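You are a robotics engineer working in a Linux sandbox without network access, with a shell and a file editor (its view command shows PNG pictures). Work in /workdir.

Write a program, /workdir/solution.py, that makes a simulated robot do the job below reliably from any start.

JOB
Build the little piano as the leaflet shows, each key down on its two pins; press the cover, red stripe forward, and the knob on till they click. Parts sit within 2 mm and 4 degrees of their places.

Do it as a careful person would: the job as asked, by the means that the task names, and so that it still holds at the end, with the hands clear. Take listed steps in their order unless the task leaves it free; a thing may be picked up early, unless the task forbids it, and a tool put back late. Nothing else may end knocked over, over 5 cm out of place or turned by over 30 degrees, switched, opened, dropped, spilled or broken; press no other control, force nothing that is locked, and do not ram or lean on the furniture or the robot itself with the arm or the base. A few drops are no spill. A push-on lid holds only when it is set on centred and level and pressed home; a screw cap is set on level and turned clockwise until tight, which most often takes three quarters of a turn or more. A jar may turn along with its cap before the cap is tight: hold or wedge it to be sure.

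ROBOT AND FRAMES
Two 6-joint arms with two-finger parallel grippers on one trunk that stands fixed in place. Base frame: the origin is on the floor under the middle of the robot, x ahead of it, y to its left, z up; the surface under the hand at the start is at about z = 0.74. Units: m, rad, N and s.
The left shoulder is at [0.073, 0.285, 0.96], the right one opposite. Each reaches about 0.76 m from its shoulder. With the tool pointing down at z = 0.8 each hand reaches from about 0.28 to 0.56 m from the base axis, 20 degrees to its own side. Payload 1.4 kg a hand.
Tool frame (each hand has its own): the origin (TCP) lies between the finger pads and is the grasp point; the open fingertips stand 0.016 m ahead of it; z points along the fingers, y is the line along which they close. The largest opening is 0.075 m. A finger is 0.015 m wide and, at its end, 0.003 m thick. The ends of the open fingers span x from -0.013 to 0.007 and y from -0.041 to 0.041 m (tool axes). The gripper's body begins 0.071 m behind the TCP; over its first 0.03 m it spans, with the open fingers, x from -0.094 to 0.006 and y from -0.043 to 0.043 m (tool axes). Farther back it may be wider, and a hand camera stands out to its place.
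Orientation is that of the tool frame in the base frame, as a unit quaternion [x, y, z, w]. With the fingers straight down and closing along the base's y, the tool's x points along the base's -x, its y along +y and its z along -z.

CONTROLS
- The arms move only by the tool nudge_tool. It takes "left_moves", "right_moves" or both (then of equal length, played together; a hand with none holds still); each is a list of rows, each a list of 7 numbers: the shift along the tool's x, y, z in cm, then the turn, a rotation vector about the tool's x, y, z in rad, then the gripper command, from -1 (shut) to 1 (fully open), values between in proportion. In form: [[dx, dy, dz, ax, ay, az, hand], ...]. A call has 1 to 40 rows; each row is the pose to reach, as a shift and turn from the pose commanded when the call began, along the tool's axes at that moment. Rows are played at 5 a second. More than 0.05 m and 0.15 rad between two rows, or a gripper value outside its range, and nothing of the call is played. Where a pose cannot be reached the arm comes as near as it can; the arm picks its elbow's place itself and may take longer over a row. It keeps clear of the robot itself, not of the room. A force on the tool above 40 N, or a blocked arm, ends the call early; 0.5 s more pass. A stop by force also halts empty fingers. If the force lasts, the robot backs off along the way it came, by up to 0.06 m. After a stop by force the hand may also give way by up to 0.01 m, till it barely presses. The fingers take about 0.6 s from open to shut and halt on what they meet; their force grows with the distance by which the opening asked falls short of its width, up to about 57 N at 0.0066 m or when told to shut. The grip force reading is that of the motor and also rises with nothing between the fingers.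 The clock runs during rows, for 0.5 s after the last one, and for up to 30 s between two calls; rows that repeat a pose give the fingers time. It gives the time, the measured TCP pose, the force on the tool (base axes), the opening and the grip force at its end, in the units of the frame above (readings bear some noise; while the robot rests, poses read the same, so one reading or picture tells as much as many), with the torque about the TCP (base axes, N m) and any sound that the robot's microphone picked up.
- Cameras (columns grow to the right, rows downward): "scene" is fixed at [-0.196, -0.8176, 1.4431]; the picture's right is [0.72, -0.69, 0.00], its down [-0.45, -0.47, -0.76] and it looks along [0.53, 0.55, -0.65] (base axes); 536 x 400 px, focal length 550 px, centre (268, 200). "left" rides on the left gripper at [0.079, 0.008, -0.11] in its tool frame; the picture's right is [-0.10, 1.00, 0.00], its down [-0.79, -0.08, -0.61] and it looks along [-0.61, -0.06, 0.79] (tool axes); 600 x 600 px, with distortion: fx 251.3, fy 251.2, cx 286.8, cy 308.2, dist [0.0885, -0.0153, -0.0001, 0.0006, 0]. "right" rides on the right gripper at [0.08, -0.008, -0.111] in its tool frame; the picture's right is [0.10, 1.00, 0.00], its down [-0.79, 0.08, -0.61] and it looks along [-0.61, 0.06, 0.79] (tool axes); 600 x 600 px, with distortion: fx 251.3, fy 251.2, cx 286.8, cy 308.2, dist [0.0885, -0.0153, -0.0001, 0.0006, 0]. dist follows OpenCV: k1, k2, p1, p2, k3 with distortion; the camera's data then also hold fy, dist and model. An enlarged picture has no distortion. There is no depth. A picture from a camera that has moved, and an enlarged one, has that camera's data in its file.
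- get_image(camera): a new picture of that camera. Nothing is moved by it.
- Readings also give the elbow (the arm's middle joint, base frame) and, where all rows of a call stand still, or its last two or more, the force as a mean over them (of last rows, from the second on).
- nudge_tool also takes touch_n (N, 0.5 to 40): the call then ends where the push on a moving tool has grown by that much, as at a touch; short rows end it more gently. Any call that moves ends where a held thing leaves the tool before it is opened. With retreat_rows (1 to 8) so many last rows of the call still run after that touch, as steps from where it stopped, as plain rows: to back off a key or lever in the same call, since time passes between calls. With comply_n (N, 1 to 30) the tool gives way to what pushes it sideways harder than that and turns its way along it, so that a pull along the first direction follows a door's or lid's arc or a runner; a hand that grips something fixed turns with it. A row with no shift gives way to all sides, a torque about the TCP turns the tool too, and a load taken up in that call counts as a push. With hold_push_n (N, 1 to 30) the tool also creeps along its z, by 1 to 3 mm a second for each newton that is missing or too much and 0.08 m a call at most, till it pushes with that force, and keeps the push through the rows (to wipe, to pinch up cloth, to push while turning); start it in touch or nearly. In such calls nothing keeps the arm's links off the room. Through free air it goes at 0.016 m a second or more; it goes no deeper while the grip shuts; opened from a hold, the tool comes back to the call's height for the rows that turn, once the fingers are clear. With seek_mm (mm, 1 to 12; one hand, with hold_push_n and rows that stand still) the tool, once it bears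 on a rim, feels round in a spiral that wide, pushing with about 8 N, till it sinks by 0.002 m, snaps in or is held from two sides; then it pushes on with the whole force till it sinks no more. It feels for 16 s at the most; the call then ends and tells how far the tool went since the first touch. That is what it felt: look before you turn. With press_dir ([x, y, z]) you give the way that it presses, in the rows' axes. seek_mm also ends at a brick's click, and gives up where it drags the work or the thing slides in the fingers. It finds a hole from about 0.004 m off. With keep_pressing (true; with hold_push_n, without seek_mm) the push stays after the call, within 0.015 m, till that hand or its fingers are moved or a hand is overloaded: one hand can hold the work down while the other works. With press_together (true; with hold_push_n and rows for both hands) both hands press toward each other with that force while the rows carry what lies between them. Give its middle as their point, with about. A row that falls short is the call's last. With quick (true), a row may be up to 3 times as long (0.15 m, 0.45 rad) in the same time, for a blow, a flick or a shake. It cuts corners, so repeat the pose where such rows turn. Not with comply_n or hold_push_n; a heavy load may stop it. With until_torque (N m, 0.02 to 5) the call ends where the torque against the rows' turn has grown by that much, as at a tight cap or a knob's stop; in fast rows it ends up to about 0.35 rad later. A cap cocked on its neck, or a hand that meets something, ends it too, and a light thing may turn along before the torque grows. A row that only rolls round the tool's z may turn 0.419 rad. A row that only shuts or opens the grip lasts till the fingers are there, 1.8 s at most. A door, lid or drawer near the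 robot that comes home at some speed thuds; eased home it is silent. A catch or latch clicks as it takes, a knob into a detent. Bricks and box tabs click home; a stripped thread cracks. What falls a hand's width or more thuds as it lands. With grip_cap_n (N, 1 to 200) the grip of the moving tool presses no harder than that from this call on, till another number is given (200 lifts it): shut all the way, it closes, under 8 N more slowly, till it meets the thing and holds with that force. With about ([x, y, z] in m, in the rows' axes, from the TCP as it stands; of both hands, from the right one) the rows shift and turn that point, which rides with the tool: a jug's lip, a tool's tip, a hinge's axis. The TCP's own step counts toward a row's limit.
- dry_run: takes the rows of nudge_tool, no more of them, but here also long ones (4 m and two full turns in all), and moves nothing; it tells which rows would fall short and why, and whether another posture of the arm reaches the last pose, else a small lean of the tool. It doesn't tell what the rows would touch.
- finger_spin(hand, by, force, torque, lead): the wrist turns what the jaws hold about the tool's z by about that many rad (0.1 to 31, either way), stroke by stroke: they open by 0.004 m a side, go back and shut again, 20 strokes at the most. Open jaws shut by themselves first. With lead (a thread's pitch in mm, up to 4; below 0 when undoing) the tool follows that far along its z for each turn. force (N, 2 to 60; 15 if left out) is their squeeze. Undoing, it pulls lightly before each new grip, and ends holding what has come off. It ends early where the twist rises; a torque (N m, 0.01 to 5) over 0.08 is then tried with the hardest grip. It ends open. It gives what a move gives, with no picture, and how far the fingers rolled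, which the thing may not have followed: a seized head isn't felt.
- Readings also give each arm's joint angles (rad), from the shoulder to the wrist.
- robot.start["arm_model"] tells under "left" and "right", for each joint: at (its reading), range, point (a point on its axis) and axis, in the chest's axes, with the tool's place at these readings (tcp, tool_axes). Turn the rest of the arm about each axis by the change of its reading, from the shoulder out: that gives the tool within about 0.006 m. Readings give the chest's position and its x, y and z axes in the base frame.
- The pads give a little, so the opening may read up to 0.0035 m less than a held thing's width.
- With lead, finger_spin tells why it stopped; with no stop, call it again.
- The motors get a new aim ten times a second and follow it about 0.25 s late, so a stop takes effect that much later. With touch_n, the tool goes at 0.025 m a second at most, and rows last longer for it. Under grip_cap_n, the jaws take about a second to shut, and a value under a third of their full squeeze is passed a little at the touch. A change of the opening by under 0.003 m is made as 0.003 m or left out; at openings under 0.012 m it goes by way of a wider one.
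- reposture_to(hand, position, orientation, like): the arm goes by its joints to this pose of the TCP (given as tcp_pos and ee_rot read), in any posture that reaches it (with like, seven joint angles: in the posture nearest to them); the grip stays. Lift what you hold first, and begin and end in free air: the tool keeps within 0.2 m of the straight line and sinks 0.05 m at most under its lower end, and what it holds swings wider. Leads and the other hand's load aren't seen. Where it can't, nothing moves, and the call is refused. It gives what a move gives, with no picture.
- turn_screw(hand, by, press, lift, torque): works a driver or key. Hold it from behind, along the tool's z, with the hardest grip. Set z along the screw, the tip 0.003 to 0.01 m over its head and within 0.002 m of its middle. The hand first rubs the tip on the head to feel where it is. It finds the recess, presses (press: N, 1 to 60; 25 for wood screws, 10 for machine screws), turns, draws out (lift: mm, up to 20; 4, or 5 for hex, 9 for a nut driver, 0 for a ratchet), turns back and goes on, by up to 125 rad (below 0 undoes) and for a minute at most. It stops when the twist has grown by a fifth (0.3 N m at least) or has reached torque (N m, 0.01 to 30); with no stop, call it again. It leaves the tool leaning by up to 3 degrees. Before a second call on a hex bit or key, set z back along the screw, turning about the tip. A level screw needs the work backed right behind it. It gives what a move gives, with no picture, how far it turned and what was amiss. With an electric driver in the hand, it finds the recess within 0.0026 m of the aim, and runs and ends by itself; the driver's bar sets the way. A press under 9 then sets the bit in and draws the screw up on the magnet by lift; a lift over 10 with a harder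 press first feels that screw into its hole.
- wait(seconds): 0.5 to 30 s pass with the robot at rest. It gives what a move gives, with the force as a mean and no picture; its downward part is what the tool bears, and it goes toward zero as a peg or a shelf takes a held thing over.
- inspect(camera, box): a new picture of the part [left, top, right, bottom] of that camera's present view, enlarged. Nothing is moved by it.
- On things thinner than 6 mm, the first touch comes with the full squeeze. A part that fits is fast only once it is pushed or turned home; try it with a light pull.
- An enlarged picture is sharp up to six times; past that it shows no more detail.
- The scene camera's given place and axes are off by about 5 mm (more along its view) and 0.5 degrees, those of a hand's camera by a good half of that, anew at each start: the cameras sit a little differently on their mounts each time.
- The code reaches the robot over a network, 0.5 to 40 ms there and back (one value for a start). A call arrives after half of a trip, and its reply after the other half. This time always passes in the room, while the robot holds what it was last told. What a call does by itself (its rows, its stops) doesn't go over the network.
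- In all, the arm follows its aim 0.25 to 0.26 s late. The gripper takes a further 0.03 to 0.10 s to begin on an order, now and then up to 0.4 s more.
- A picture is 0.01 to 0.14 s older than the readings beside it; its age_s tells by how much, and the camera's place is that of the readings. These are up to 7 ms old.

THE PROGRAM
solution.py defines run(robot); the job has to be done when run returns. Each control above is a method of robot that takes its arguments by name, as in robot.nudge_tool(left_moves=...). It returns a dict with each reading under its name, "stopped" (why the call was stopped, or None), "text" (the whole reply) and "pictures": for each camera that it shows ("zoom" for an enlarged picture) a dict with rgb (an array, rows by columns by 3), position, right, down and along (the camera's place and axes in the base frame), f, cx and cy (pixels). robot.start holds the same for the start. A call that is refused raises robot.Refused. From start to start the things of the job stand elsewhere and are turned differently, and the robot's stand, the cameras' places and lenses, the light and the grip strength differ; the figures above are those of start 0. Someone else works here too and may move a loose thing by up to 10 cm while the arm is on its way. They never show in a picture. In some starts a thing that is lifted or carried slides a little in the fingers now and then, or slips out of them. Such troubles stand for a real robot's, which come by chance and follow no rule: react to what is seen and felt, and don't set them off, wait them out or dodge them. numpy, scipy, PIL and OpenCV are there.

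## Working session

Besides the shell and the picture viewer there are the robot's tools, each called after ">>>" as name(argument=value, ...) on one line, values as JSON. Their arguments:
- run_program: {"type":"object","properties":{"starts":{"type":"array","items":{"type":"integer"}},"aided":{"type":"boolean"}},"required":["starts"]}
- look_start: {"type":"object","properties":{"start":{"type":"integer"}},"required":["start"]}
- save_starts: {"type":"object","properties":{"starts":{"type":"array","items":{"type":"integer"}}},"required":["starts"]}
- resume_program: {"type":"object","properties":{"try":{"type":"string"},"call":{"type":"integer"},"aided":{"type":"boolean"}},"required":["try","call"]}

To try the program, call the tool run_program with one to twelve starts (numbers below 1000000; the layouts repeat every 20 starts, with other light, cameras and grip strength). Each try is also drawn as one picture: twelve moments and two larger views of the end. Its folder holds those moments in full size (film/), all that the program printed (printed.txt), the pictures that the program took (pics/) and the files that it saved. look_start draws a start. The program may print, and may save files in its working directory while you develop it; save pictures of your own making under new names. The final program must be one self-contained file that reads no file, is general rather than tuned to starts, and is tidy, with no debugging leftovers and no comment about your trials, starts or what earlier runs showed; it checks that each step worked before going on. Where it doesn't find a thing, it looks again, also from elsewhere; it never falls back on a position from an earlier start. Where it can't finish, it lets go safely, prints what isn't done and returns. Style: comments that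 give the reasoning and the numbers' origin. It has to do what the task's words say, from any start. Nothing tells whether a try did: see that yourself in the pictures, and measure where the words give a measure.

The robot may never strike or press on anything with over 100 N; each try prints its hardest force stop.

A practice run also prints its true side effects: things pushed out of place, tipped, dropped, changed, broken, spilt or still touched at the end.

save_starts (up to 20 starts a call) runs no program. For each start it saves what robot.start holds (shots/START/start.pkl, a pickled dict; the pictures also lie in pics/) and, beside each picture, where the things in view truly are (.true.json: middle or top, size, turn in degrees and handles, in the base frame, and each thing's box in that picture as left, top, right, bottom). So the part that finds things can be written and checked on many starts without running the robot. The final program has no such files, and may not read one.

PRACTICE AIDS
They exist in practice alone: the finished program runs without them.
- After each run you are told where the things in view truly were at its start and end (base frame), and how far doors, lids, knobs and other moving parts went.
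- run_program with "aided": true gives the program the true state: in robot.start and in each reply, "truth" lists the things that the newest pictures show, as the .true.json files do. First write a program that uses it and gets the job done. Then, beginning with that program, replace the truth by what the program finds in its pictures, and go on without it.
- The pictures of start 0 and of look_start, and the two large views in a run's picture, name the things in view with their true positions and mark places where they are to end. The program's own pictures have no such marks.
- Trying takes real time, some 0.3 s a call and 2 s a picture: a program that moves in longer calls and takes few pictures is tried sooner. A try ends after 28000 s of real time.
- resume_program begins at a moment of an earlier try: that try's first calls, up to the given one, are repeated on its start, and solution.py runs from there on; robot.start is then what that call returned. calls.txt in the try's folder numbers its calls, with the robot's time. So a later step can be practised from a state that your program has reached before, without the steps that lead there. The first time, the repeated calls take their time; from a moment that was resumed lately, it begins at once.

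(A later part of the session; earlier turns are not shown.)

```bash
cd /workdir; cat src/c_fit.py src/d_things.py
```

```text
# ----------------------------------------------------------------------------------------
# Finding the pose of a known shape from its edges
# ----------------------------------------------------------------------------------------

# The things' usual colours in the hand cameras. Only the steps between them are looked for,
# so the light may differ. FLOOR is whatever a thing lies on, and is read from the picture.
COLOURS = np.array([
    (0, 0, 0), (52, 78, 125), (140, 42, 46), (52, 115, 62), (215, 213, 205), (36, 34, 33),
    (205, 105, 45), (200, 62, 62), (40, 40, 40), (40, 38, 36), (40, 38, 36),
    (175, 72, 70), (198, 127, 82), (214, 190, 75), (88, 143, 92), (82, 156, 168), (74, 93, 166),
    (126, 78, 161)], float)
FLOOR, BLUE, FELT, BOARD, WHITE, BLACK, ORANGE, STRIPE, GRIPPER, CAP, GLOSS, NOTE = range(12)
SIDE_SHADE = 0.6            # upright faces get about this share of the light
# Brightness and two colour differences; brightness counts half, since shadows change it too.
OPPONENT = np.array([[0.29, 0.29, 0.29], [0.71, -0.71, 0], [0.41, 0.41, -0.82]]).T


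def tone(rgb):
    return np.log(rgb + 12) @ OPPONENT


def tint(rgb):
    """The colour differences alone, in which a lamp's white reflection does not show."""
    return rgb @ (OPPONENT * [0, 0.025, 0.025])


def box(x0, x1, y0, y1, z0, z1):
    return np.array([(x, y, z) for x in (x0, x1) for y in (y0, y1) for z in (z0, z1)], float)


def drum(x, y, radius, z0, z1, sides=12):
    """An upright prism whose sides touch the circle."""
    angles, r = np.arange(sides) * 2 * math.pi / sides, radius / math.cos(math.pi / sides)
    return np.array([(x + r * math.cos(a), y + r * math.sin(a), z) for a in angles for z in (z0, z1)])


class Shape:
    """A thing made of convex solids, with points spread along their edges."""

    def __init__(self, step):
        self.step, self.solids, self.edges = step, [], np.zeros((0, 10))

    def add(self, corners, colour, rounded=0., edges="all"):
        """Adds the hull of corners, grown by rounded. edges: "all", "top" or "none"."""
        hull = ConvexHull(corners)
        normals = [hull.equations[:, :3]]
        top = corners[:, 2].max() - 1e-6
        rows = [self.edges]
        for i, neighbours in enumerate(hull.neighbors):
            for k, j in enumerate(neighbours):
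                n1, n2 = hull.equations[i, :3], hull.equations[j, :3]
                if j < i or n1 @ n2 > 0.9999:
                    continue
                a, b = corners[np.delete(hull.simplices[i], k)]
                if rounded:
                    normals.append([unit(n1 + n2)])
                if edges == "all" or edges == "top" and min(a[2], b[2]) > top:
                    length = np.linalg.norm(b - a)      # short edges tell much, so they get more points
                    count = max(1, round(length / self.step), min(10, round(2 * length / self.step)))
                    rows.append([[*(a + (b - a) * t), *unit(b - a), *unit(n1 + n2), rounded]
                                 for t in (np.arange(count) + 0.5) / count])
        normals = np.unique(np.vstack(normals).round(6), axis=0)
        paints = 2 * colour + ((normals[:, 2] < 0.5) & (not rounded) & (edges == "all"))
        reach = (corners @ normals.T).max(0) + rounded
        self.solids.append((corners + rounded * np.sign(corners - corners.mean(0)), normals, reach, paints))
        self.edges = np.vstack(rows)
        return self

    @property
    def corners(self):
        return np.vstack([solid[0] for solid in self.solids])


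def merged(body):
    """One shape for the search, from a list of (shape, shift)."""
    whole = Shape(1.)
    whole.solids = [(corners + P[:3, 3], normals, reach + normals @ P[:3, 3], paints)
                    for shape, P in body for corners, normals, reach, paints in shape.solids]
    return whole


def cast(scene, points):
    """Depth and paint of what the camera sees towards each point; scene: (shape, pose) pairs."""
    rays = points / points[:, 2:]
    u, v = rays[:, 0].copy(), rays[:, 1].copy()
    depth, paint = np.full(len(rays), 1e9), np.full(len(rays), 2 * FLOOR)
    for shape, T in scene:
        eye = inv(T)[:3, 3]
        for corners, normals, reach, paints in shape.solids:
            c = apply(T, corners)
            if c[:, 2].max() < 1:
                continue
            i = np.arange(len(rays))
            if c[:, 2].min() > 1:
                c = c[:, :2] / c[:, 2:]
                low, high = c.min(0), c.max(0)
                i = i[(u > low[0]) & (u < high[0]) & (v > low[1]) & (v < high[1])]
                if not len(i):
                    continue
            slope = rays[i] @ (T[:3, :3] @ normals.T) + 1e-12
            t = (reach - normals @ eye) / slope
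            entries = np.where(slope < 0, t, -1e9)
            entry = entries.max(1)
            hit = (entry < np.where(slope > 0, t, 1e9).min(1)) & (entry > 0) & (entry < depth[i])
            depth[i[hit]], paint[i[hit]] = entry[hit], paints[entries[hit].argmax(1)]
    return depth, paint


class EdgeMatch:
    """Where the edges that a body should show lie in one picture.

    body is a list of (shape, pose in the body) and T its pose in the camera; others are the
    things around it. Each edge is looked for up to reach pixels to either side.
    """

    def __init__(self, picture, body, T, others, reach):
        placed = [(shape, T @ P) for shape, P in body]
        X, along, out, radius = (np.vstack(column) for column in zip(*[
            (apply(P, s.edges[:, :3]), s.edges[:, 3:6] @ P[:3, :3].T, s.edges[:, 6:9] @ P[:3, :3].T,
             s.edges[:, 9:]) for s, P in placed]))
        across = unit(np.cross(along, X))
        across *= np.where((across * out).sum(1) < 0, -1, 1)[:, None]
        X = X + radius * across             # the outline of a rounded edge
        i = np.flatnonzero((X[:, 2] > 25) & picture.inside(picture.pixels(X), 8))

        # An edge counts if nothing hides it and each of its sides shows one paint for 3 pixels.
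        pixel = X[i, 2:] / picture.focal[0]
        near, far = np.maximum(1.2 * pixel, 0.4) * across[i], np.maximum(3 * pixel, 0.8) * across[i]
        depth, paint = cast(placed + others, np.vstack([X[i] + d for d in (0, -near, near, -far, far)]))
        paint = paint.reshape(5, -1)
        clean = ((depth[:len(i)] > X[i, 2] - 1.5 - 2 * radius[i, 0]) & (paint[1] != paint[2])
                 & (paint[1] == paint[3]) & (paint[2] == paint[4]))
        i, inner, outer = i[clean], paint[1, clean], paint[2, clean]
        self.expected, self.index, self.facing, self.found = 0, i[:0], np.zeros((0, 2)), np.zeros(0, bool)
        self.rows, self.offsets, self.points = np.zeros((0, 6)), np.zeros(0), np.zeros((0, 3))
        if len(i) < 3:
            return
        X, along, across = X[i], along[i], across[i]
        at = picture.pixels(X)
        tangent = picture.pixels(X + along) - at
        normal = unit(tangent[:, ::-1] * [-1, 1])
        gain = ((picture.pixels(X + 0.2 * across) - at) * normal).sum(1) / 0.2      # pixels per mm
        normal, gain = normal * np.sign(gain)[:, None], np.abs(gain)
        tangent = unit(tangent) * np.clip(0.4 * np.linalg.norm(tangent, axis=1), 0.5, 2)[:, None]
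        steps = np.arange(-int(reach) - 5., int(reach) + 6)
        line = at[:, None] + normal[:, None] * steps[:, None]
        profile = sum(picture.colours(line + k * tangent[:, None]) for k in (-2, -1, 0, 1, 2)) / 5

        tones, t = tone(np.stack([COLOURS, SIDE_SHADE * COLOURS], 1).reshape(-1, 3)), tone(profile)
        wanted = tones[inner] - tones[outer]
        glossy = np.isin([inner // 2, outer // 2], (GLOSS, CAP))
        on_floor = outer == 2 * FLOOR
        if on_floor.any():
            floor = t[:, -2:].mean(1)
            floor[np.linalg.norm(tones[inner] - floor, axis=1) < 0.3] = np.median(floor[on_floor], axis=0)
            wanted[on_floor] = (tones[inner] - floor)[on_floor]
            # A sharp's faces mirror lamps and floor and may be of any grey: its outline is where
            # the floor's colour ends.
            outline = on_floor & glossy[0]
            unlike = np.linalg.norm((t - floor[:, None])[outline], axis=2, keepdims=True)
            t[outline], wanted[outline] = np.tanh(unlike / 0.4) * [0.4, 0, 0], (0.4, 0, 0)
        contrast = np.linalg.norm(wanted, axis=1)

        seen = (t[:, :-4] + t[:, 1:-3] - t[:, 3:-1] - t[:, 4:]) / 2
        strength = (seen * unit(wanted)[:, None]).sum(2)
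        # Any step will do at its other edges, but they lie so close that the search has to be narrow.
        shiny = (glossy.all(0) | np.isin([inner, outer], (2 * GLOSS, 2 * CAP)).any(0)) & ~on_floor
        strength[shiny], contrast[shiny] = np.linalg.norm(seen[shiny], axis=2), 0.7 * (reach < 3.5 * picture.scale ** 0.7)
        peak = (strength[:, 3:-3] >= strength[:, 2:-4]) & (strength[:, 3:-3] >= strength[:, 4:-2])
        likeness = np.maximum(strength / (np.linalg.norm(seen, axis=2) + 1e-6), 0)
        merit = (np.minimum(strength / (0.5 * contrast[:, None] + 1e-6), 1) * likeness ** 2)[:, 3:-3] * peak
        best = (merit * (1 - 0.4 * (steps[5:-5] / (reach + 1)) ** 2)).argmax(1)
        n = np.arange(len(i))
        usable = contrast > 0.3
        found = usable & (merit[n, best] > 0.3)
        # A fold may not show at all, nor a key's shaded or mirroring side against a tray.
        faint = (inner // 2 == outer // 2) | glossy.all(0) | np.isin(inner, (2 * WHITE + 1, 2 * GLOSS + 1))
        usable &= found | ~faint

        # To a fraction of a pixel: the middle of the slope between the two colours.
        window = profile[n[:, None], best[:, None] + np.arange(2, 9)]
        level = (window * (window[:, :2].sum(1) - window[:, -2:].sum(1))[:, None]).sum(2)
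        slope = np.maximum(level[:, :-1] - level[:, 1:], 0) ** 2
        offsets = steps[5:-5][best] + slope @ np.arange(-2.5, 3) / (slope.sum(1) + 1e-9)

        points, across = apply(inv(T), X), across @ T[:3, :3]
        self.rows = (gain[:, None] * np.hstack([across, np.cross(points, across)]))[found]
        self.offsets, self.points, self.index = offsets[found], points[found], i[found]
        self.facing = unit(across[usable, :2]) ** 2
        self.expected, self.at, self.normal, self.found = usable.sum(), at[usable], normal[usable], found[usable]


class Fit:
    """The pose in the camera at which a body's edges fit the pictures best.

    guess is where it is thought to be; spread tells how well (mm along and rad about the body's
    axes, at the point pivot). The search narrows by the steps of reaches, given in pixels of
    the plain view.
    """

    def __init__(self, pictures, body, guess, spread, others, reaches, pivot=(0, 0, 0), start=None):
        centre = shift(*pivot)
        body = [(shape, inv(centre) @ P) for shape, P in body]
        prior = np.diag(1 / np.array(spread, float) ** 2)
        guess = guess @ centre
        T = guess if start is None else start @ centre
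        for reach in reaches:
            self.matches = [EdgeMatch(p, body, T, others, reach * p.scale ** min(1, 0.3 + reach / 8))
                            for p in pictures]
            reach *= max(p.scale for p in pictures) ** min(1, 0.3 + reach / 8)
            rows = np.vstack([m.rows for m in self.matches])
            offsets = np.concatenate([m.offsets for m in self.matches])
            pull, move = prior @ untwist(inv(T) @ guess), np.zeros(6)
            # Errors along an edge go together, so that a point is worth about one pixel.
            for scale in np.geomspace(reach, max(0.45, reach / 6), 6):
                weights = 1 / (1 + ((offsets - rows @ move) / scale) ** 2) ** 2 / max(1., reach / 3) ** 2
                information = rows.T @ (rows * weights[:, None]) + prior
                move = np.linalg.solve(information, rows.T @ (weights * offsets) + pull)
            T = T @ twist(move)
        self.pose, self.covariance = T @ inv(centre), np.linalg.inv(information)
        # A long thing fits along its sides wherever it is slid, so the score is the share of
        # edge points met among those across x or among those across y, whichever is less.
        facing = np.vstack([m.facing for m in self.matches])
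        met = np.concatenate([m.found for m in self.matches])
        met[met] = np.abs(offsets - rows @ move) < np.maximum(1.2, 0.35 * np.linalg.norm(rows[:, :3], axis=1))
        self.shares = facing[met].sum(0) / (facing.sum(0) + 4)
        self.score, self.support = self.shares.min(), (facing[met].sum(0) * self.shares)


class Pattern:
    """How a shape looks from above on a plain floor, to be searched for at every turn."""

    def __init__(self, shape, cell, turns, span=2 * math.pi, border=9., look=tone):
        self.look = look
        low, high = shape.corners.min(0), shape.corners.max(0)
        self.middle, self.size, self.cell = (low + high) / 2, (high - low) / 2, cell
        self.yaws = np.arange(turns) * span / turns
        n = math.ceil((np.linalg.norm((high - low)[:2]) / 2 + border) / cell)
        grid = np.stack(np.meshgrid(*[np.arange(-n, n + 1.) * cell] * 2, [0]), -1).reshape(-1, 3)
        colours = COLOURS.copy()
        colours[FLOOR] = (135, 128, 98)
        self.kernels = []
        for yaw in self.yaws:
            T = turn(x=math.pi) @ shift(z=-5000) @ turn(z=yaw) @ shift(*-self.middle)
            paint = cast([(shape, T)], grid * [1, -1, 1] + [0, 0, 5000])[1].reshape(2 * n + 1, -1)
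            disc = cv2.getStructuringElement(cv2.MORPH_ELLIPSE, (2 * round(border / cell) + 1,) * 2)
            mask = cv2.dilate((paint > 1).astype(np.float32), disc)
            look = cv2.GaussianBlur(self.look(colours[paint // 2]).astype(np.float32), (0, 0), 1.)
            look = (look - look[mask > 0].mean(0)) * mask[..., None]
            self.kernels.append((mask, look / np.linalg.norm(look)))

    def search(self, picture, camera, blockers, centre, radius, count, least):
        """The best places within radius of the floor's point centre, by normalised correlation.

        Gives (score, pose) pairs, in the frame in which camera and centre are given.
        """
        extent = radius + self.cell * (len(self.kernels[0][0]) // 2)
        ticks = np.arange(-extent, extent, self.cell)
        world = np.stack(np.meshgrid(ticks, ticks, [self.middle[2]]), -1)[:, :, 0] + centre
        points = apply(inv(camera), world)
        pixels = picture.pixels(points)
        seen = (points[..., 2] > 40) & picture.inside(pixels, 1)
        seen[seen] = cast(blockers, points[seen])[1] == 2 * FLOOR
        if seen.sum() < 100:
            return []
        look = self.look(picture.colours(pixels)).astype(np.float32)
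        look[~seen] = np.median(look[seen], axis=0)
        look = cv2.GaussianBlur(look - look[seen].mean(0), (0, 0), 0.8)
        stack = np.dstack([look, (look ** 2).sum(2)])
        scores = []
        for mask, kernel in self.kernels:
            sums = cv2.filter2D(stack, -1, mask, borderType=cv2.BORDER_CONSTANT)
            energy = sums[..., 3] - (sums[..., :3] ** 2).sum(2) / mask.sum()
            product = sum(cv2.filter2D(look[..., c], -1, kernel[..., c], borderType=cv2.BORDER_CONSTANT)
                          for c in range(3))
            scores.append(product / np.sqrt(np.maximum(energy, 0) + 0.01 * mask.sum()))
        best, which = np.max(scores, axis=0), np.argmax(scores, axis=0)
        best[~seen | (np.hypot(ticks, ticks[:, None]) > radius)] = 0
        places = []
        while len(places) < count and best.max() > least:
            at = np.unravel_index(best.argmax(), best.shape)
            T = flat(*world[at], self.yaws[which[at]]) @ shift(*-self.middle)
            places.append((best[at], T))
            local = apply(inv(T), world) - self.middle
            best[(np.abs(local[..., :2]) < np.maximum(0.8 * self.size[:2], 11)).all(2)] = 0
        return places


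# ----------------------------------------------------------------------------------------
# The things. Their measures were taken from close-ups with the hand cameras.
# ----------------------------------------------------------------------------------------

TABLE = 740.
LEVEL = TABLE + 4           # of the trays' floors, and of the bed on its feet
RIM = 7.                    # how far a tray's rim reaches up into a key that is wedged on it


def bed_shape():
    """The origin lies on its underside, below the middle of the key row; y points to the rear."""
    bed = Shape(4.)
    for block in ((-139.8, -95, -90.8, 92, 0, 35), (95, 107.8, -90.8, 92, 0, 35),       # cheeks
                  (-131, 103, 80, 92, 0, 35), (-131, 103, -90.8, 87, 0, 14)):           # back wall, floor
        bed.add(box(*(np.array(block) + [2, -2] * 3)), BLUE, rounded=2.)
    bed.add(box(-94, 94, -76, -18, 13, 15.3), FELT, edges="top")
    bed.add(box(-94, 94, 52, 75, 13, 15.3), FELT, edges="top")
    bed.add(box(-94, 94, -8, 40, 13, 14.5), BOARD, edges="top")
    for k in range(8):
        bed.add(drum((k - 3.5) * 23.5, -83, 4, 13, 14.1, 8), NOTE + k % 7, edges="top")
    return bed


def finger_shape(side):
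    """A finger with its pad at y = 0; side is 1 or -1. Levels: z, far x, pad's y, back's y."""
    levels = [np.array([(x, side * y, z) for x in (far, 6) for y in (pad, back)])
              for z, far, pad, back in ((16, -4.4, 0, 2.8), (8.7, -11.7, 0, 4.2), (-10.8, -28.3, 0.6, 7.6),
                                        (-40, -49.6, 2, 19.8), (-60, -62, 2, 28))]
    finger = Shape(1.)
    for i in range(4):
        finger.add(np.vstack(levels[i:i + 2]), GRIPPER, edges="all" if i < 3 else "none")
    return finger


FINGERS = finger_shape(1), finger_shape(-1)
PALM = (Shape(1.).add(box(-94, 7, -66, 66, -85, -59), GRIPPER, edges="none")
        .add(box(-94, 13, -45, 45, -200, -85), GRIPPER, edges="none"))


def gripper(opening):
    return [(FINGERS[0], shift(y=opening / 2)), (FINGERS[1], shift(y=-opening / 2)), (PALM, np.eye(4))]


PITCH = 23.5                # of the white keys. C to E share their rear width by fifths, F to B by sevenths.
HEAD_X = (np.arange(8) - 3.5) * PITCH
FIFTH, SEVENTH = 3 * PITCH / 5, 4 * PITCH / 7
TAIL_X = np.r_[-4 * PITCH + FIFTH * np.array([0.5, 2.5, 4.5]),
               -PITCH + SEVENTH * np.array([0.5, 2.5, 4.5, 6.5]), HEAD_X[7]]
TAIL_WIDTH = np.array([FIFTH] * 3 + [SEVENTH] * 4 + [PITCH])
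SHARP_X = np.r_[-4 * PITCH + FIFTH * np.array([1.5, 3.5]), -PITCH + SEVENTH * np.array([1.5, 3.5, 5.5])]


KEY_LEVEL, KEY_HEIGHT, CHEEK_TOP = 15.3, 16., 35.       # the keys rest on felt
REAR_PIN, FRONT_PIN, SHARP_PIN = 64., -60., -26.        # the pins' y
LABEL_Y = -74.2
REAR_TIP, FRONT_TIP, PEG_TIP, SHAFT_TIP = 36., 26.7, 44., 46.


class Part:
    """A kind of loose part. Its frame has the origin on its underside, and y toward the rear.

    holes: x and y of each hole, and how far its pin stands above the part's seat.
    hold: the point between the fingertips when it is gripped; width: its width there.
    beside: the top of what lies under the fingers at its seat, in the bed's frame.
    """

    def __init__(self, name, shape, holes, hold, width, beside):
        self.name, self.shape, self.hold, self.width, self.beside = name, shape, np.array(hold, float), width, beside
        self.holes, self.pins = np.array(holes) * [1, 1, 0], np.array(holes)[:, 2]
        self.body = [(shape, np.eye(4))]
        self.low, self.high = shape.corners.min(0), shape.corners.max(0)
        self.middle, self.size = (self.low + self.high) / 2, self.high - self.low
        self.round = len(holes) == 1
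        self.long_axis, self.short_axis = np.eye(3)[[0, 1] if self.size[0] > 100 else [1, 0]]
        self.heading = math.atan2(self.long_axis[1], self.long_axis[0])
        self.outline = np.array([(x, y, 0) for x in np.linspace(self.low[0], self.high[0], 2 + int(self.size[0] / 15))
                                 for y in np.linspace(self.low[1], self.high[1], 2 + int(self.size[1] / 15))])


def white_key(k, name):
    """The origin lies on the tail's middle line. Neighbours are 1.1 mm apart."""
    head, tail, x = (PITCH - 1.1) / 2, (TAIL_WIDTH[k] - 1.1) / 2, HEAD_X[k] - TAIL_X[k]
    top = KEY_HEIGHT
    shape = Shape(2.5).add(box(x - head, x + head, -88, -40.3, 0, top), WHITE)
    shape.add(box(-tail, tail, -41, 77, 0, top), WHITE)
    shape.add(drum(x, LABEL_Y, 8, top - 1, top + 0.05, 16), NOTE + k % 7, edges="top")
    shape.add(drum(0, REAR_PIN, 2.15, top - 1, top + 0.05, 8), BLACK, edges="top")
    holes = [(0, REAR_PIN, REAR_TIP - KEY_LEVEL), (x, FRONT_PIN, FRONT_TIP - KEY_LEVEL)]
    # C, F and top C go in beside a cheek or a tail, which leaves no room for a finger: they are
    # held near the top, so that the pins have hold of them before they are let go.
    beside = {0: CHEEK_TOP, 3: KEY_LEVEL + top, 7: CHEEK_TOP}.get(k, KEY_LEVEL)
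    return Part(name, shape, holes, (0, 5, 9.5 if beside > KEY_LEVEL else 5), 2 * tail, beside)


def sharp_key():
    cap = np.vstack([box(-6, 6, -38.9, 46.8, 16, 16)[::2], box(-4.65, 4.65, -33.6, 46.8, 27.6, 27.6)[::2]])
    shape = Shape(2.).add(box(-6.1, 6.1, -39, 76.8, 0, KEY_HEIGHT), GLOSS).add(cap, CAP)
    shape.add(drum(0, REAR_PIN, 2.3, KEY_HEIGHT - 1, KEY_HEIGHT + 0.05, 20), BLACK, edges="top")
    holes = [(0, REAR_PIN, REAR_TIP - KEY_LEVEL), (0, SHARP_PIN, FRONT_TIP - KEY_LEVEL)]
    return Part("sharp", shape, holes, (0, 14, 10), 12., KEY_LEVEL + KEY_HEIGHT)


def key_cover():
    shape = Shape(3.).add(box(-108.5, 108.5, -19.7, 19.7, 0, 20.3), BLUE)
    shape.add(box(-104.8, 104.8, -19.3, -13.3, 19, 20.35), STRIPE, edges="top")
    holes = [(x, 0, PEG_TIP - CHEEK_TOP) for x in (-101.5, 101.5)]
    return Part("cover", shape, holes, (0, 0, 10), 40., KEY_LEVEL + 27.5)


def volume_knob():
    rings = np.vstack([drum(0, 0, 11.75, 0, 0, 20)[::2], drum(0, 0, 11., 16.9, 16.9, 20)[::2]])
    return Part("knob", Shape(1.5).add(rings, ORANGE), [(0, 0, SHAFT_TIP - CHEEK_TOP)], (0, 0, 6), 22.5, CHEEK_TOP)


BED, BED_MIDDLE = bed_shape(), np.array([-16., 0, 0])
BED_OUTLINE = np.array([(x, y, 0) for x in np.linspace(-140, 108, 18) for y in np.linspace(-91, 92, 14)])
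WHITES = [white_key(k, name) for k, name in enumerate(["C", "D", "E", "F", "G", "A", "B", "top C"])]
SHARP, COVER, KNOB = sharp_key(), key_cover(), volume_knob()
PUSH_FITS = COVER, KNOB
SHARP_PROFILE = np.array([(0, -39, 0), (0, -39, 16), (0, -33.6, 27.6), (0, 46.8, 27.6), (0, 76.8, 16)])
# The leaflet's order: each part with its seat in the bed's frame.
STEPS = ([(key, shift(x, 0, KEY_LEVEL)) for key, x in zip(WHITES, TAIL_X)]
         + [(SHARP, shift(x, 0, KEY_LEVEL)) for x in SHARP_X]
         + [(COVER, shift(-0.3, 72, CHEEK_TOP)), (KNOB, shift(-117.5, -17.3, CHEEK_TOP))])
```

```bash
cd /workdir; cat src/e_arm.py src/f_look.py
```

```text
# ----------------------------------------------------------------------------------------
# The arms
# ----------------------------------------------------------------------------------------

# Link lengths and joint ranges as robot.start["arm_model"] gives them. Both arms are counted
# alike here: joint 1 is the bearing of the arm's plane, joint 6 is 0 with the camera inward.
SHOULDER_OUT, UPPER_ARM, FOREARM, ELBOW_OUT, WRIST = 20., 264., 245., 60.1, 74.
HAND = (43.8, 0., 166.3)
LOW = np.array([-2.5, -1.53, 0.04, -1.53, -1.53, -2.05])
HIGH = np.array([2.5, 2.05, 3.05, 1.53, 1.53, 2.05])
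FORE = math.hypot(FOREARM, ELBOW_OUT)
# The hand cameras' design places in the tool frame.
MOUNT = {"left": twist([80.05, 7.8, -111.5, -28.45 * DEG, -31.38 * DEG, 91.75 * DEG]),
         "right": twist([80.05, -7.8, -111.5, -30.58 * DEG, -27.75 * DEG, 81.07 * DEG])}
FULL_OPENING = 75.
CLEAR_HEIGHT = LEVEL + 100      # for the TCP: a held part then passes 15 mm over the finished piano
# How far each joint's command can move before the joint follows (rad), from its lag in slow moves.
DEAD_BAND = np.array([8, 24, 12, 12, 11, 11]) * 1e-3
SIDEWAYS = np.array([1, 0, 0, 0, -1, 1])        # joints that a lift does not move; so signed, they cancel
# The robot keeps these outmost points of a hand off its platform and its shoulder's column.
# Points and limits were fitted to the answers of dry_run, and hold within about 15 mm.
HAND_HULL = np.array([(x, side * y, z) for x, y, z in ((-108, 52, -56), (-16, 74, -89), (103, 0, -119), (0, 35, 5))
                      for side in (-1, 1)])
PLATFORM_FRONT, PLATFORM_TOP, COLUMN_RADIUS, COLUMN_TOP = 150., 870., 43., 1046.


class Slipped(Exception):
    """The held part has left the fingers."""


class Arm:
    def __init__(self, robot, side):
        self.robot, self.side = robot, side
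        start, model = robot.start, robot.start["arm_model"][side]
        chest = 1000 * np.array(start["chest position"])
        self.base = chest + 1000 * np.array([*model["point"][0][:2], model["point"][1][2]])
        self.offsets = np.zeros(6)          # true joint angles less the motors' readings
        self.mount = MOUNT[side].copy()
        self.sag = np.zeros(6)              # what the commands need beyond the dead bands
        self.grip = 1.
        self.part = self.grasp = None       # what it holds, and the tool's pose in that part's frame
        self.gripped = 0.                   # the opening at which it took hold
        self.clicks, self.halted = 0, False
        self.note(start)
        self.command = self.read.copy()

    # -- kinematics

    def forward(self, q):
        return (shift(*self.base) @ turn(z=q[0]) @ shift(SHOULDER_OUT) @ turn(y=q[1])
                @ shift(z=UPPER_ARM) @ turn(y=q[2]) @ shift(-ELBOW_OUT, 0, FOREARM) @ turn(y=q[3])
                @ shift(z=WRIST) @ turn(x=-q[4]) @ turn(z=q[5]) @ shift(*HAND))

    def solve(self, T):
        """Joint angles (elbow up) for a tool pose, and the shoulder's distance from joint 4."""
        x, z = T[:3, 0], T[:3, 2]
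        wrist = T[:3, 3] - HAND[0] * x - HAND[2] * z - self.base
        q1 = math.atan2(wrist[1], wrist[0])
        c, s = math.cos(q1), math.sin(q1)
        lean = math.atan2(c * z[0] + s * z[1], z[2]) % (2 * math.pi)
        out = math.hypot(wrist[0], wrist[1]) - WRIST * math.sin(lean) - SHOULDER_OUT
        up = wrist[2] - WRIST * math.cos(lean)
        span = math.hypot(out, up)
        L = min(max(span, 20.), UPPER_ARM + FORE - 1e-3)
        q2 = math.atan2(out, up) - math.acos((UPPER_ARM ** 2 + L * L - FORE ** 2) / (2 * UPPER_ARM * L))
        q3 = (math.acos((L * L - UPPER_ARM ** 2 - FORE ** 2) / (2 * UPPER_ARM * FORE))
              + math.atan2(ELBOW_OUT, FOREARM))
        q5 = math.asin(min(1., max(-1., c * z[1] - s * z[0])))
        u = (c * math.cos(lean), s * math.cos(lean), -math.sin(lean))
        y = T[:3, 1]
        q6 = math.atan2(-(y[0] * u[0] + y[1] * u[1] + y[2] * u[2]), x[0] * u[0] + x[1] * u[1] + x[2] * u[2])
        return np.array([q1, q2, q3, lean - q2 - q3, q5, q6]), span

    def joints(self, T):
        """The motor angles that truly bring the tool to T."""
        return self.solve(T)[0] - self.offsets

    def clearance(self, T):
        """The gap between the hand at T and the robot's own body."""
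        x, y, z = apply(T, HAND_HULL).T
        column = np.maximum(np.hypot(x - self.base[0], y - self.base[1]) - COLUMN_RADIUS, z - COLUMN_TOP)
        return min(column.min(), np.maximum(x - PLATFORM_FRONT, z - PLATFORM_TOP).min())

    def margin(self, T):
        """How much room the arm has to spare at T: 1 is plenty, below 0 is out of reach."""
        q, span = self.solve(T)
        q = q - self.offsets
        return min((510 - span) / 45, (min((q - LOW).min(), (HIGH - q).min()) - 0.06) / 0.2, (self.clearance(T) + 20) / 45)

    def viewpoint(self, point, distance, roll=0., slant=0., least_lean=0.):
        """A pose within reach that has point in the middle of the picture's free half.

        The tool leans outward as little as it can; roll turns the picture and slant looks from
        one side. None if there is no such pose.
        """
        bearing = math.atan2(point[1] - self.base[1], point[0] - self.base[0])
        sight = self.mount[:3, 3] + distance * unit([-0.25, 0, 1])
        for lean in np.arange(least_lean, 1., 0.07):
            T = (flat(*point, bearing) @ turn(y=math.pi - lean) @ turn(x=slant) @ turn(z=roll)
                 @ shift(*-sight))
            if self.margin(T) > 0.3:
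                return T
        return None

    # -- readings

    def note(self, reply):
        side = self.side
        self.read = pose(Rotation.from_quat(reply[side + "_ee_rot"]).as_matrix(),
                         1000 * np.array(reply[side + "_tcp_pos"]))
        self.q = self.solve(self.read)[0]
        self.width = 1000 * reply[side + "_grip_width"]
        self.reply = reply
        return reply

    @property
    def tool(self):
        return self.forward(self.q + self.offsets)

    @property
    def camera(self):
        return self.tool @ self.mount

    @property
    def load(self):
        return [(self.part.shape, self.tool @ inv(self.grasp))] if self.part else []

    def picture(self):
        return Picture(self.robot.get_image(camera=self.side)["pictures"][self.side])

    def enlarged(self, box):
        reply = self.robot.inspect(camera=self.side, box=[int(v) for v in box])
        return Picture(reply["pictures"]["zoom"])

    # -- moves

    def play(self, path, **options):
        """Runs through a list of motor angles; steps too long for one row are divided."""
        poses, q0 = [self.command], self.solve(self.command)[0]
        for q in np.clip(path, LOW, HIGH):
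            step = untwist(inv(poses[-1]) @ self.forward(q))
            rows = math.ceil(max(np.linalg.norm(step[:3]) / 44, np.linalg.norm(step[3:]) / 0.135, 0.5))
            poses += [self.forward(q0 + (q - q0) * (i + 1) / rows) for i in range(rows)]
            q0 = q
        for i in range(1, len(poses), 40):
            rows = [[*map(float, untwist(inv(self.command) @ T) * [.1, .1, .1, 1, 1, 1]), self.grip]
                    for T in poses[i:i + 40]]
            reply = self.note(self.robot.nudge_tool(**{self.side + "_moves": rows}, **options))
            self.command = poses[i:i + 40][-1]
            if 'short' in reply['text'] or reply['stopped'] or reply.get('heard'): log('PLAY', self.side, reply['stopped'], reply.get('heard'), self.width, [l[-90:] for l in reply['text'].split('\n') if 'short' in l])  #D
            self.clicks += "snap" in str(reply.get("heard")) or "click" in str(reply.get("heard"))
            self.halted = bool(reply["stopped"]) or "out of reach" in reply["text"]
            if self.halted or "hold_push_n" in options:
                self.resume()
            if self.part and self.width < self.gripped - 4:
                raise Slipped
            if self.halted:
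                break

    def move(self, T, step=40.):
        """Goes to T by the joints, but never below the straight line; step is a row's length."""
        q0, q1 = self.solve(self.command)[0], self.joints(T)
        A, B = self.forward(q0), self.forward(q1)
        rows = math.ceil(max(1.1 * np.linalg.norm(B[:3, 3] - A[:3, 3]) / step,
                             np.abs(q1 - q0).max() / 0.11, 1))
        path = []
        for t in np.arange(1, rows + 1) / rows:
            P = self.forward(q0 + t * (q1 - q0))
            P[2, 3] = max(P[2, 3], A[2, 3] + t * (B[2, 3] - A[2, 3]))
            path.append(self.solve(P)[0])
        self.play(path + [q1])

    def land(self, T, rise=14.):
        """Comes down onto T from a little above it.

        The joints stick and slip, so that small corrections fail. Arriving slowly, each joint
        from the same side every time, brings the tool within about a millimetre, and what is
        left over is learnt for the next landing.
        """
        q = self.joints(T)
        up = self.joints(shift(z=rise) @ T) - q
        side = np.where(SIDEWAYS, SIDEWAYS, np.sign(up))
        way = side * np.maximum(np.abs(up), 0.014)
        end = q + self.sag - side * DEAD_BAND
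        path = [end + way + 2 * side * DEAD_BAND] * 3
        path += [end + way * np.where(SIDEWAYS, max(0, 1.5 * t - 0.5), t) for t in np.linspace(1, 0, 13)]
        self.play(path + [end])
        if not self.halted:
            self.sag = np.clip(self.sag + 0.6 * (q - self.q), -0.03, 0.03)

    def settle(self, T, points, tolerance, tries=5):
        """Lands on T until the readings put the tool's points within tolerance (sideways, in height)."""
        for _ in range(tries):
            self.land(T)
            errors = apply(self.tool, points) - apply(T, points)
            log('   land', errors.ravel(), self.sag * 1e3, round(self.solve(T)[1]))  #D
            near = np.linalg.norm(errors[:, :2], axis=1).max() < tolerance[0] and abs(errors[:, 2].mean()) < tolerance[1]
            if near or self.halted:
                break

    def glide(self, T, step=2.):
        """Goes straight on to T; each joint that has to move is led by its dead band."""
        q, start = self.joints(T), self.tool
        moving = np.abs(q - self.q) > 0.003
        held, lead = self.solve(self.command)[0], self.sag + np.sign(q - self.q) * DEAD_BAND
        way = untwist(inv(start) @ T)
        rows = math.ceil(max(2, np.linalg.norm(way[:3]) / step, np.linalg.norm(way[3:]) / 0.025))
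        path = [np.where(moving, self.joints(blend(start, T, i / rows)) + lead, held) for i in range(rows + 1)]
        self.play(path + path[-1:])

    def jaws(self, opening):
        self.grip = float(np.clip(2 * opening / FULL_OPENING - 1, -1, 1))
        self.play([self.solve(self.command)[0]] * 4)

    def take(self, part, grasp):
        """Shuts the fingers on a part; False if there is nothing between them."""
        self.jaws(0)
        self.part, self.grasp, self.gripped = part if self.width > 6 else None, grasp, self.width
        return self.part is not None

    def press(self, force, **options):
        """Pushes straight down with force for four seconds."""
        down = [float(v) for v in -self.tool[2, :3]]
        self.play([self.solve(self.command)[0]] * 20, hold_push_n=force, press_dir=down, **options)

    def resume(self):
        """Makes the command known again after a stop or a press has changed it.

        Close to the robot's body, the pose where the arm stands may be refused.
        """
        self.command = self.read.copy()
        for T in (self.read, shift(20, 0, 20) @ self.read, shift(60, 0, 40) @ self.read):
            with suppress(self.robot.Refused):
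                self.note(self.robot.reposture_to(
                    hand=self.side, position=[float(v) for v in T[:3, 3] / 1000],
                    orientation=[float(v) for v in Rotation.from_matrix(T[:3, :3]).as_quat()],
                    like=[float(v) for v in self.reply[self.side + "_joint angles"]]))
                self.command = T
                return


def downward(x, y, z, heading=0., pitch=0.):
    """A tool pose with the fingers down and the camera behind them, seen along heading.

    Pitch leans the fingers away from the camera's side.
    """
    return flat(x, y, z, heading) @ turn(y=math.pi) @ turn(y=-pitch)


# ----------------------------------------------------------------------------------------
# Looking
# ----------------------------------------------------------------------------------------

WIDE, NARROW = (12, 8, 5, 3, 2), (5, 3, 2)      # search widths of a fit, in pixels
GOOD, FAIR = 0.55, 0.4                          # true fits meet well over half of their edges
WHITE_BAR = Pattern(Shape(9.).add(box(-8, 8, -88, 77, 0, 16), WHITE), 3., 45, math.pi)
DARK_BAR = Shape(9.).add(box(-7, 7, -39, 77, 0, 24), BLACK)
PATTERNS = [(WHITE_BAR, WHITES), (Pattern(COVER.shape, 4., 60), [COVER]), (Pattern(KNOB.shape, 3., 1), [KNOB]),
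            (Pattern(DARK_BAR, 3., 36, math.pi, look=tint), [SHARP]), (Pattern(DARK_BAR, 3., 36, math.pi), [SHARP])]


def reversed_pose(part, T):
    return T @ shift(*part.middle) @ turn(z=math.pi) @ shift(*-part.middle)


def covers(shape, T, point, margin):
    """Whether point lies over the outline of shape at T, grown by margin."""
    local = apply(inv(T), point)[..., :2]
    return ((local > shape.corners.min(0)[:2] - margin) & (local < shape.corners.max(0)[:2] + margin)).all(-1)


def hue(rgb):
    red_green, yellow_blue = rgb @ OPPONENT[:, 1:]
    return math.atan2(yellow_blue, red_green)


class Sighting:
    """A loose part that was seen. lead tells by how much it fitted better than the other way round."""

    def __init__(self, part, T, score):
        self.part, self.pose, self.score, self.lead, self.views = part, T, score, 1., 1
        self.refused = -math.inf            # the hand's clearance from the robot's body in a pick that fell short
        self.rim, self.prised = 0., 0       # the contrast of a tray's rim under it; how often it was prised off that

    @property
    def middle(self):
        return apply(self.pose, self.part.middle)

    @property
    def outline(self):
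        """Points all over the floor that it covers."""
        return apply(self.pose, self.part.outline)[:, :2]

    @property
    def ends(self):
        return apply(self.pose, self.part.middle + np.outer([-0.45, 0.45], self.part.long_axis * self.part.size))


class View:
    """What a hand camera shows from where it stands. Poses are in the base frame."""

    def __init__(self, arm):
        self.arm, self.camera, self.picture = arm, arm.camera, arm.picture()
        self.hand = [(shape, inv(arm.mount) @ P) for shape, P in gripper(arm.width)]

    def blockers(self, others):
        return self.hand + [(shape, inv(self.camera) @ P) for shape, P in others]

    def pixels(self, points):
        return self.picture.pixels(apply(inv(self.camera), points))

    def shows(self, points):
        local = apply(inv(self.camera), points)
        return (self.picture.inside(self.pixels(points), 6) & (local[:, 2] > 25)
                & (cast(self.hand, local)[0] > local[:, 2]))

    def close_up(self, points, margin=14):
        """An enlarged picture of the part of the view that holds points."""
        pixels = np.clip(self.pixels(points), 0, 600)
        half = np.clip(np.ptp(pixels, axis=0).max() / 2 + margin, 50, 220)
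        middle = np.clip((pixels.min(0) + pixels.max(0)) / 2, half, 600 - half)
        return self.arm.enlarged(np.r_[middle - half, middle + half])

    def fit(self, body, guess, spread, others=(), reaches=WIDE, starts=(np.eye(4),), pivot=(0, 0, 0), pictures=None):
        """The best of the fits that begin at guess moved by each of starts."""
        others, guess = self.blockers(others), inv(self.camera) @ guess
        best = None
        for start in starts:
            fit = Fit(pictures or [self.picture], body, guess, spread, others, reaches, pivot, guess @ start)
            if best is None or fit.score > best.score:
                best = fit
            if best.score > 0.85:
                break
        best.seen, best.pose = best.pose, self.camera @ best.pose
        return best

    def search(self, pattern, point, radius, count, least, others=()):
        return [T for _, T in pattern.search(self.picture, self.camera, self.blockers(others),
                                             np.array([*point[:2], LEVEL]), radius, count, least)]

    def find_bed(self, body, point, radius, others=()):
        """The best fit of the bed, with what is on it, among the likely places near point."""
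        starts = [shift(x) for x in (0, -10, 10)]
        places = self.search(Pattern(merged(body), 4., 48), point, radius, 2, 0.35, others)
        fits = [self.fit(body, T, [20, 20, 15, .08, .08, .1], others, (16, *WIDE), starts) for T in places]
        return max((fit for fit in fits if fit.score > GOOD), key=lambda fit: fit.score, default=None)

    def read_label(self, T):
        """The white keys that may lie along the bar found at T, by their label, with their poses."""
        x, y = np.meshgrid(np.arange(-24., 25), np.arange(-110., 111))
        strip = self.picture.colours(self.pixels(apply(T, np.dstack([x, y + WHITE_BAR.middle[1], KEY_HEIGHT + 0 * x]))))
        r = np.hypot(*np.ogrid[-11:12, -11:12])
        disc, around = r < 7.5, (r > 8.5) & (r < 11)
        response = cv2.filter2D(strip.min(2), -1, around / around.sum() - disc / disc.sum())
        at = np.unravel_index(np.where((np.abs(y) > 40) & (np.abs(x) < 12), response, -999)[11:-11].argmax(),
                              (len(y) - 22, x.shape[1]))
        patch = strip[at[0]:at[0] + 23, at[1] - 11:at[1] + 12]
        colour = np.median(patch[disc & (r > 4.5)], axis=0) / (np.percentile(patch[r > 8.5], 80, axis=0) + 1)
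        note = np.argmin([abs(wrap(hue(colour) - hue(c / COLOURS[WHITE]))) for c in COLOURS[NOTE:]])
        along = y[at[0] + 11, 0]
        label = T @ flat(x[0, at[1]], along + WHITE_BAR.middle[1], 0, math.pi * (along > 0))
        return [(key, label @ shift(-key.holes[1, 0], -LABEL_Y)) for key in WHITES[note::7]]

    def fit_lying(self, part, guess, others=(), slides=(0,), pictures=None, reaches=WIDE):
        """Fits a part that lies about flat. A sharp's edges tell little of its height and tilt."""
        height, tilt = (2, 0.012) if part is SHARP else (3, 0.025)
        spread = np.r_[8 + 12 * part.long_axis[:2], height, tilt, tilt, 1e-3 if part.round else 0.08]
        starts = [shift(*slide * part.long_axis) for slide in slides]
        fit = self.fit(part.body, guess, spread, others, reaches, starts, part.middle, pictures)
        return Sighting(part, fit.pose, fit.score)

    def hole_darkness(self, picture, T, size=1.):
        """How much darker than all around it a face is at T (log of brightness).

        A key's hole, or one of size times its width, gives 0.15 or more, a plain face less than 0.05.
        """
        x, y = np.meshgrid(np.arange(-9, 9.1, 0.5), np.arange(-12, 12.1, 0.5))
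        points = apply(inv(self.camera) @ T, size * np.dstack([x, y, 0 * x]))
        look = cv2.GaussianBlur(np.log(picture.colours(picture.pixels(points)).mean(2) + 12), (0, 0), 1.5)
        ring = [(round(7 * math.cos(a)), round(7 * math.sin(a))) for a in np.arange(8) * 45 * DEG]
        around = np.min([np.roll(look, step, (0, 1)) for step in ring], axis=0)
        return max(0., (around - look)[(np.abs(x) < 2.6) & (np.abs(y) < 4.1)].max())

    def rim_steps(self, part, T, reach):
        """The colour steps along a key at T, around its rear hole, up to reach to its left and right."""
        x, y = np.meshgrid(np.arange(part.width / 2 + 2.5, reach), REAR_PIN + np.arange(-12, 7, 0.5))
        steps = []
        for side in (-1, 1):
            points = apply(T, np.dstack([side * x, y, RIM + 0 * x]))
            look = tone(self.picture.colours(self.pixels(points)))
            clear = cv2.erode(self.shows(points.reshape(-1, 3)).reshape(x.shape).astype(np.uint8), np.ones((9, 5)))
            steps.append(((look[6:] - look[:-6]) * clear[3:-3, :, None]).sum(1) / (clear[3:-3].sum(1)[:, None] + 1))
        return steps

    def rim_contrast(self, part, T):
        """How clearly one line runs in under a key's rear hole and out on its other side."""
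        left, right = self.rim_steps(part, T, 30)
        return math.sqrt(max(0., *((left * np.roll(right, k, 0)).sum(1).max() for k in range(-4, 5))))

    def clutter(self, spot):
        """Points within 10 mm of spot that differ in colour from the floor. Shadows differ by less than 0.1."""
        low, high = spot.part.low - 10, spot.part.high + 10
        points = apply(spot.pose, [(x, y, 0) for x in np.arange(low[0], high[0], 3) for y in np.arange(low[1], high[1], 3)])
        held = [(Shape(9.).add(box(*np.c_[low + 6, high - 6].ravel()), WHITE), P) for _, P in self.arm.load]
        points = points[self.shows(points) & (cast(self.blockers(held), apply(inv(self.camera), points))[1] == 2 * FLOOR)]
        if not len(points):
            return []
        colours = tone(self.picture.colours(self.pixels(points)[None]))[0, :, 1:]
        return list(points[np.linalg.norm(colours - np.median(colours, axis=0), axis=1) > 0.12, :2])

    def likely_slips(self, picture, T, pivot, most_swing):
        """Moves of a sharp at T that put its crosswise edges on steps in the picture; the best first.

        Its long edges are no guide, since those of the slots behind it look just like them.
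        """
        T = inv(self.camera) @ T
        edges = SHARP_PROFILE[cast([(SHARP.shape, T)], apply(T, SHARP_PROFILE))[0] > apply(T, SHARP_PROFILE)[:, 2] - 1]
        look = cv2.GaussianBlur(np.log(picture.rgb.mean(2) + 12), (0, 0), 2 * picture.scale, sigmaY=0.5 * picture.scale)
        steps = np.tanh(np.abs(np.gradient(look, axis=0)) * picture.scale / 0.15)
        slides = np.stack(np.meshgrid(0, np.arange(-14, 14, 0.3), np.arange(-8, 8, 0.4)), -1).reshape(-1, 3)
        merits, moves = [], []
        for angle in np.arange(-most_swing, most_swing + 0.005, 0.01):
            swing = shift(*pivot) @ turn(x=angle) @ shift(*-pivot)
            pixels = picture.pixels(apply(T, apply(swing, edges) + slides[:, None])).astype(np.float32)
            merit = cv2.remap(steps, pixels[..., 0], pixels[..., 1], cv2.INTER_LINEAR).sum(1) - 0.03 * np.abs(slides[:, 2])
            merits.append(merit.max())
            moves.append(shift(*slides[merit.argmax()]) @ swing)
        return [moves[i] for i in np.argsort(merits)[::-1] if merits[i] == max(merits[max(0, i - 2):i + 3])]

    def examine(self, part, guess, others, slides):
        """Fits a part in a close-up. A sharp is tried both ways round; its hole shows its rear."""
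        pictures = [self.close_up(apply(guess, part.shape.corners))]
        ways = [guess, reversed_pose(part, guess)] if part is SHARP else [guess]
        tried = [self.fit_lying(part, T, others, slides, pictures, (8, 6, 4, 3, 2)) for T in ways]
        seen = tried[0]
        if part is SHARP:
            merits = [self.hole_darkness(pictures[0], way.pose @ shift(0, REAR_PIN, KEY_HEIGHT)) + 0.3 * way.score
                      for way in tried]
            seen = tried[np.argmax(merits)]
            seen.lead = np.ptp(merits)
        keep('examine', self, pictures, part.name, guess, seen.pose, [seen.score, seen.lead])  #D
        return seen

    def loose_parts(self, point, radius, wanted, others):
        """Sightings of the wanted parts that lie wholly in view within radius of point."""
        found, failed = [], []
        for pattern, parts in PATTERNS:
            if not any(part in wanted for part in parts):
                continue
            for T in self.search(pattern, point, radius, 9 if parts[0] in (SHARP, WHITES[0]) else 3, 0.45, others):
                middle = apply(T, pattern.middle)
                if (any(covers(seen.part.shape, seen.pose, middle, 2) for seen in found)
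                        or any(np.linalg.norm(middle - place) < 8 for place in failed)):
                    continue
                if parts is WHITES:
                    tried = [self.fit_lying(key, P, others) for key, P in self.read_label(T)]
                elif parts[0] is COVER:
                    tried = [self.fit_lying(COVER, P @ shift(y=dy), others, (0, -12, 12))       # seen aslant, it seems shifted
                             for P in (T, reversed_pose(COVER, T)) for dy in (0, -15, 15)]
                elif parts[0] is KNOB:
                    tried = [self.examine(KNOB, T, others, (0,))]
                elif self.shows(Sighting(SHARP, T, 0).ends).all():
                    tried = [self.examine(SHARP, T, others, (0, -10, 10))]
                else:
                    continue
                seen = max(tried, key=lambda seen: seen.score)
                if seen.score > GOOD and self.shows(seen.ends).all():
                    if not any(covers(other.part.shape, other.pose, seen.middle, 2) for other in found):
                        found.append(seen)
                elif parts[0] is SHARP:
                    failed.append(middle)
        return found
```

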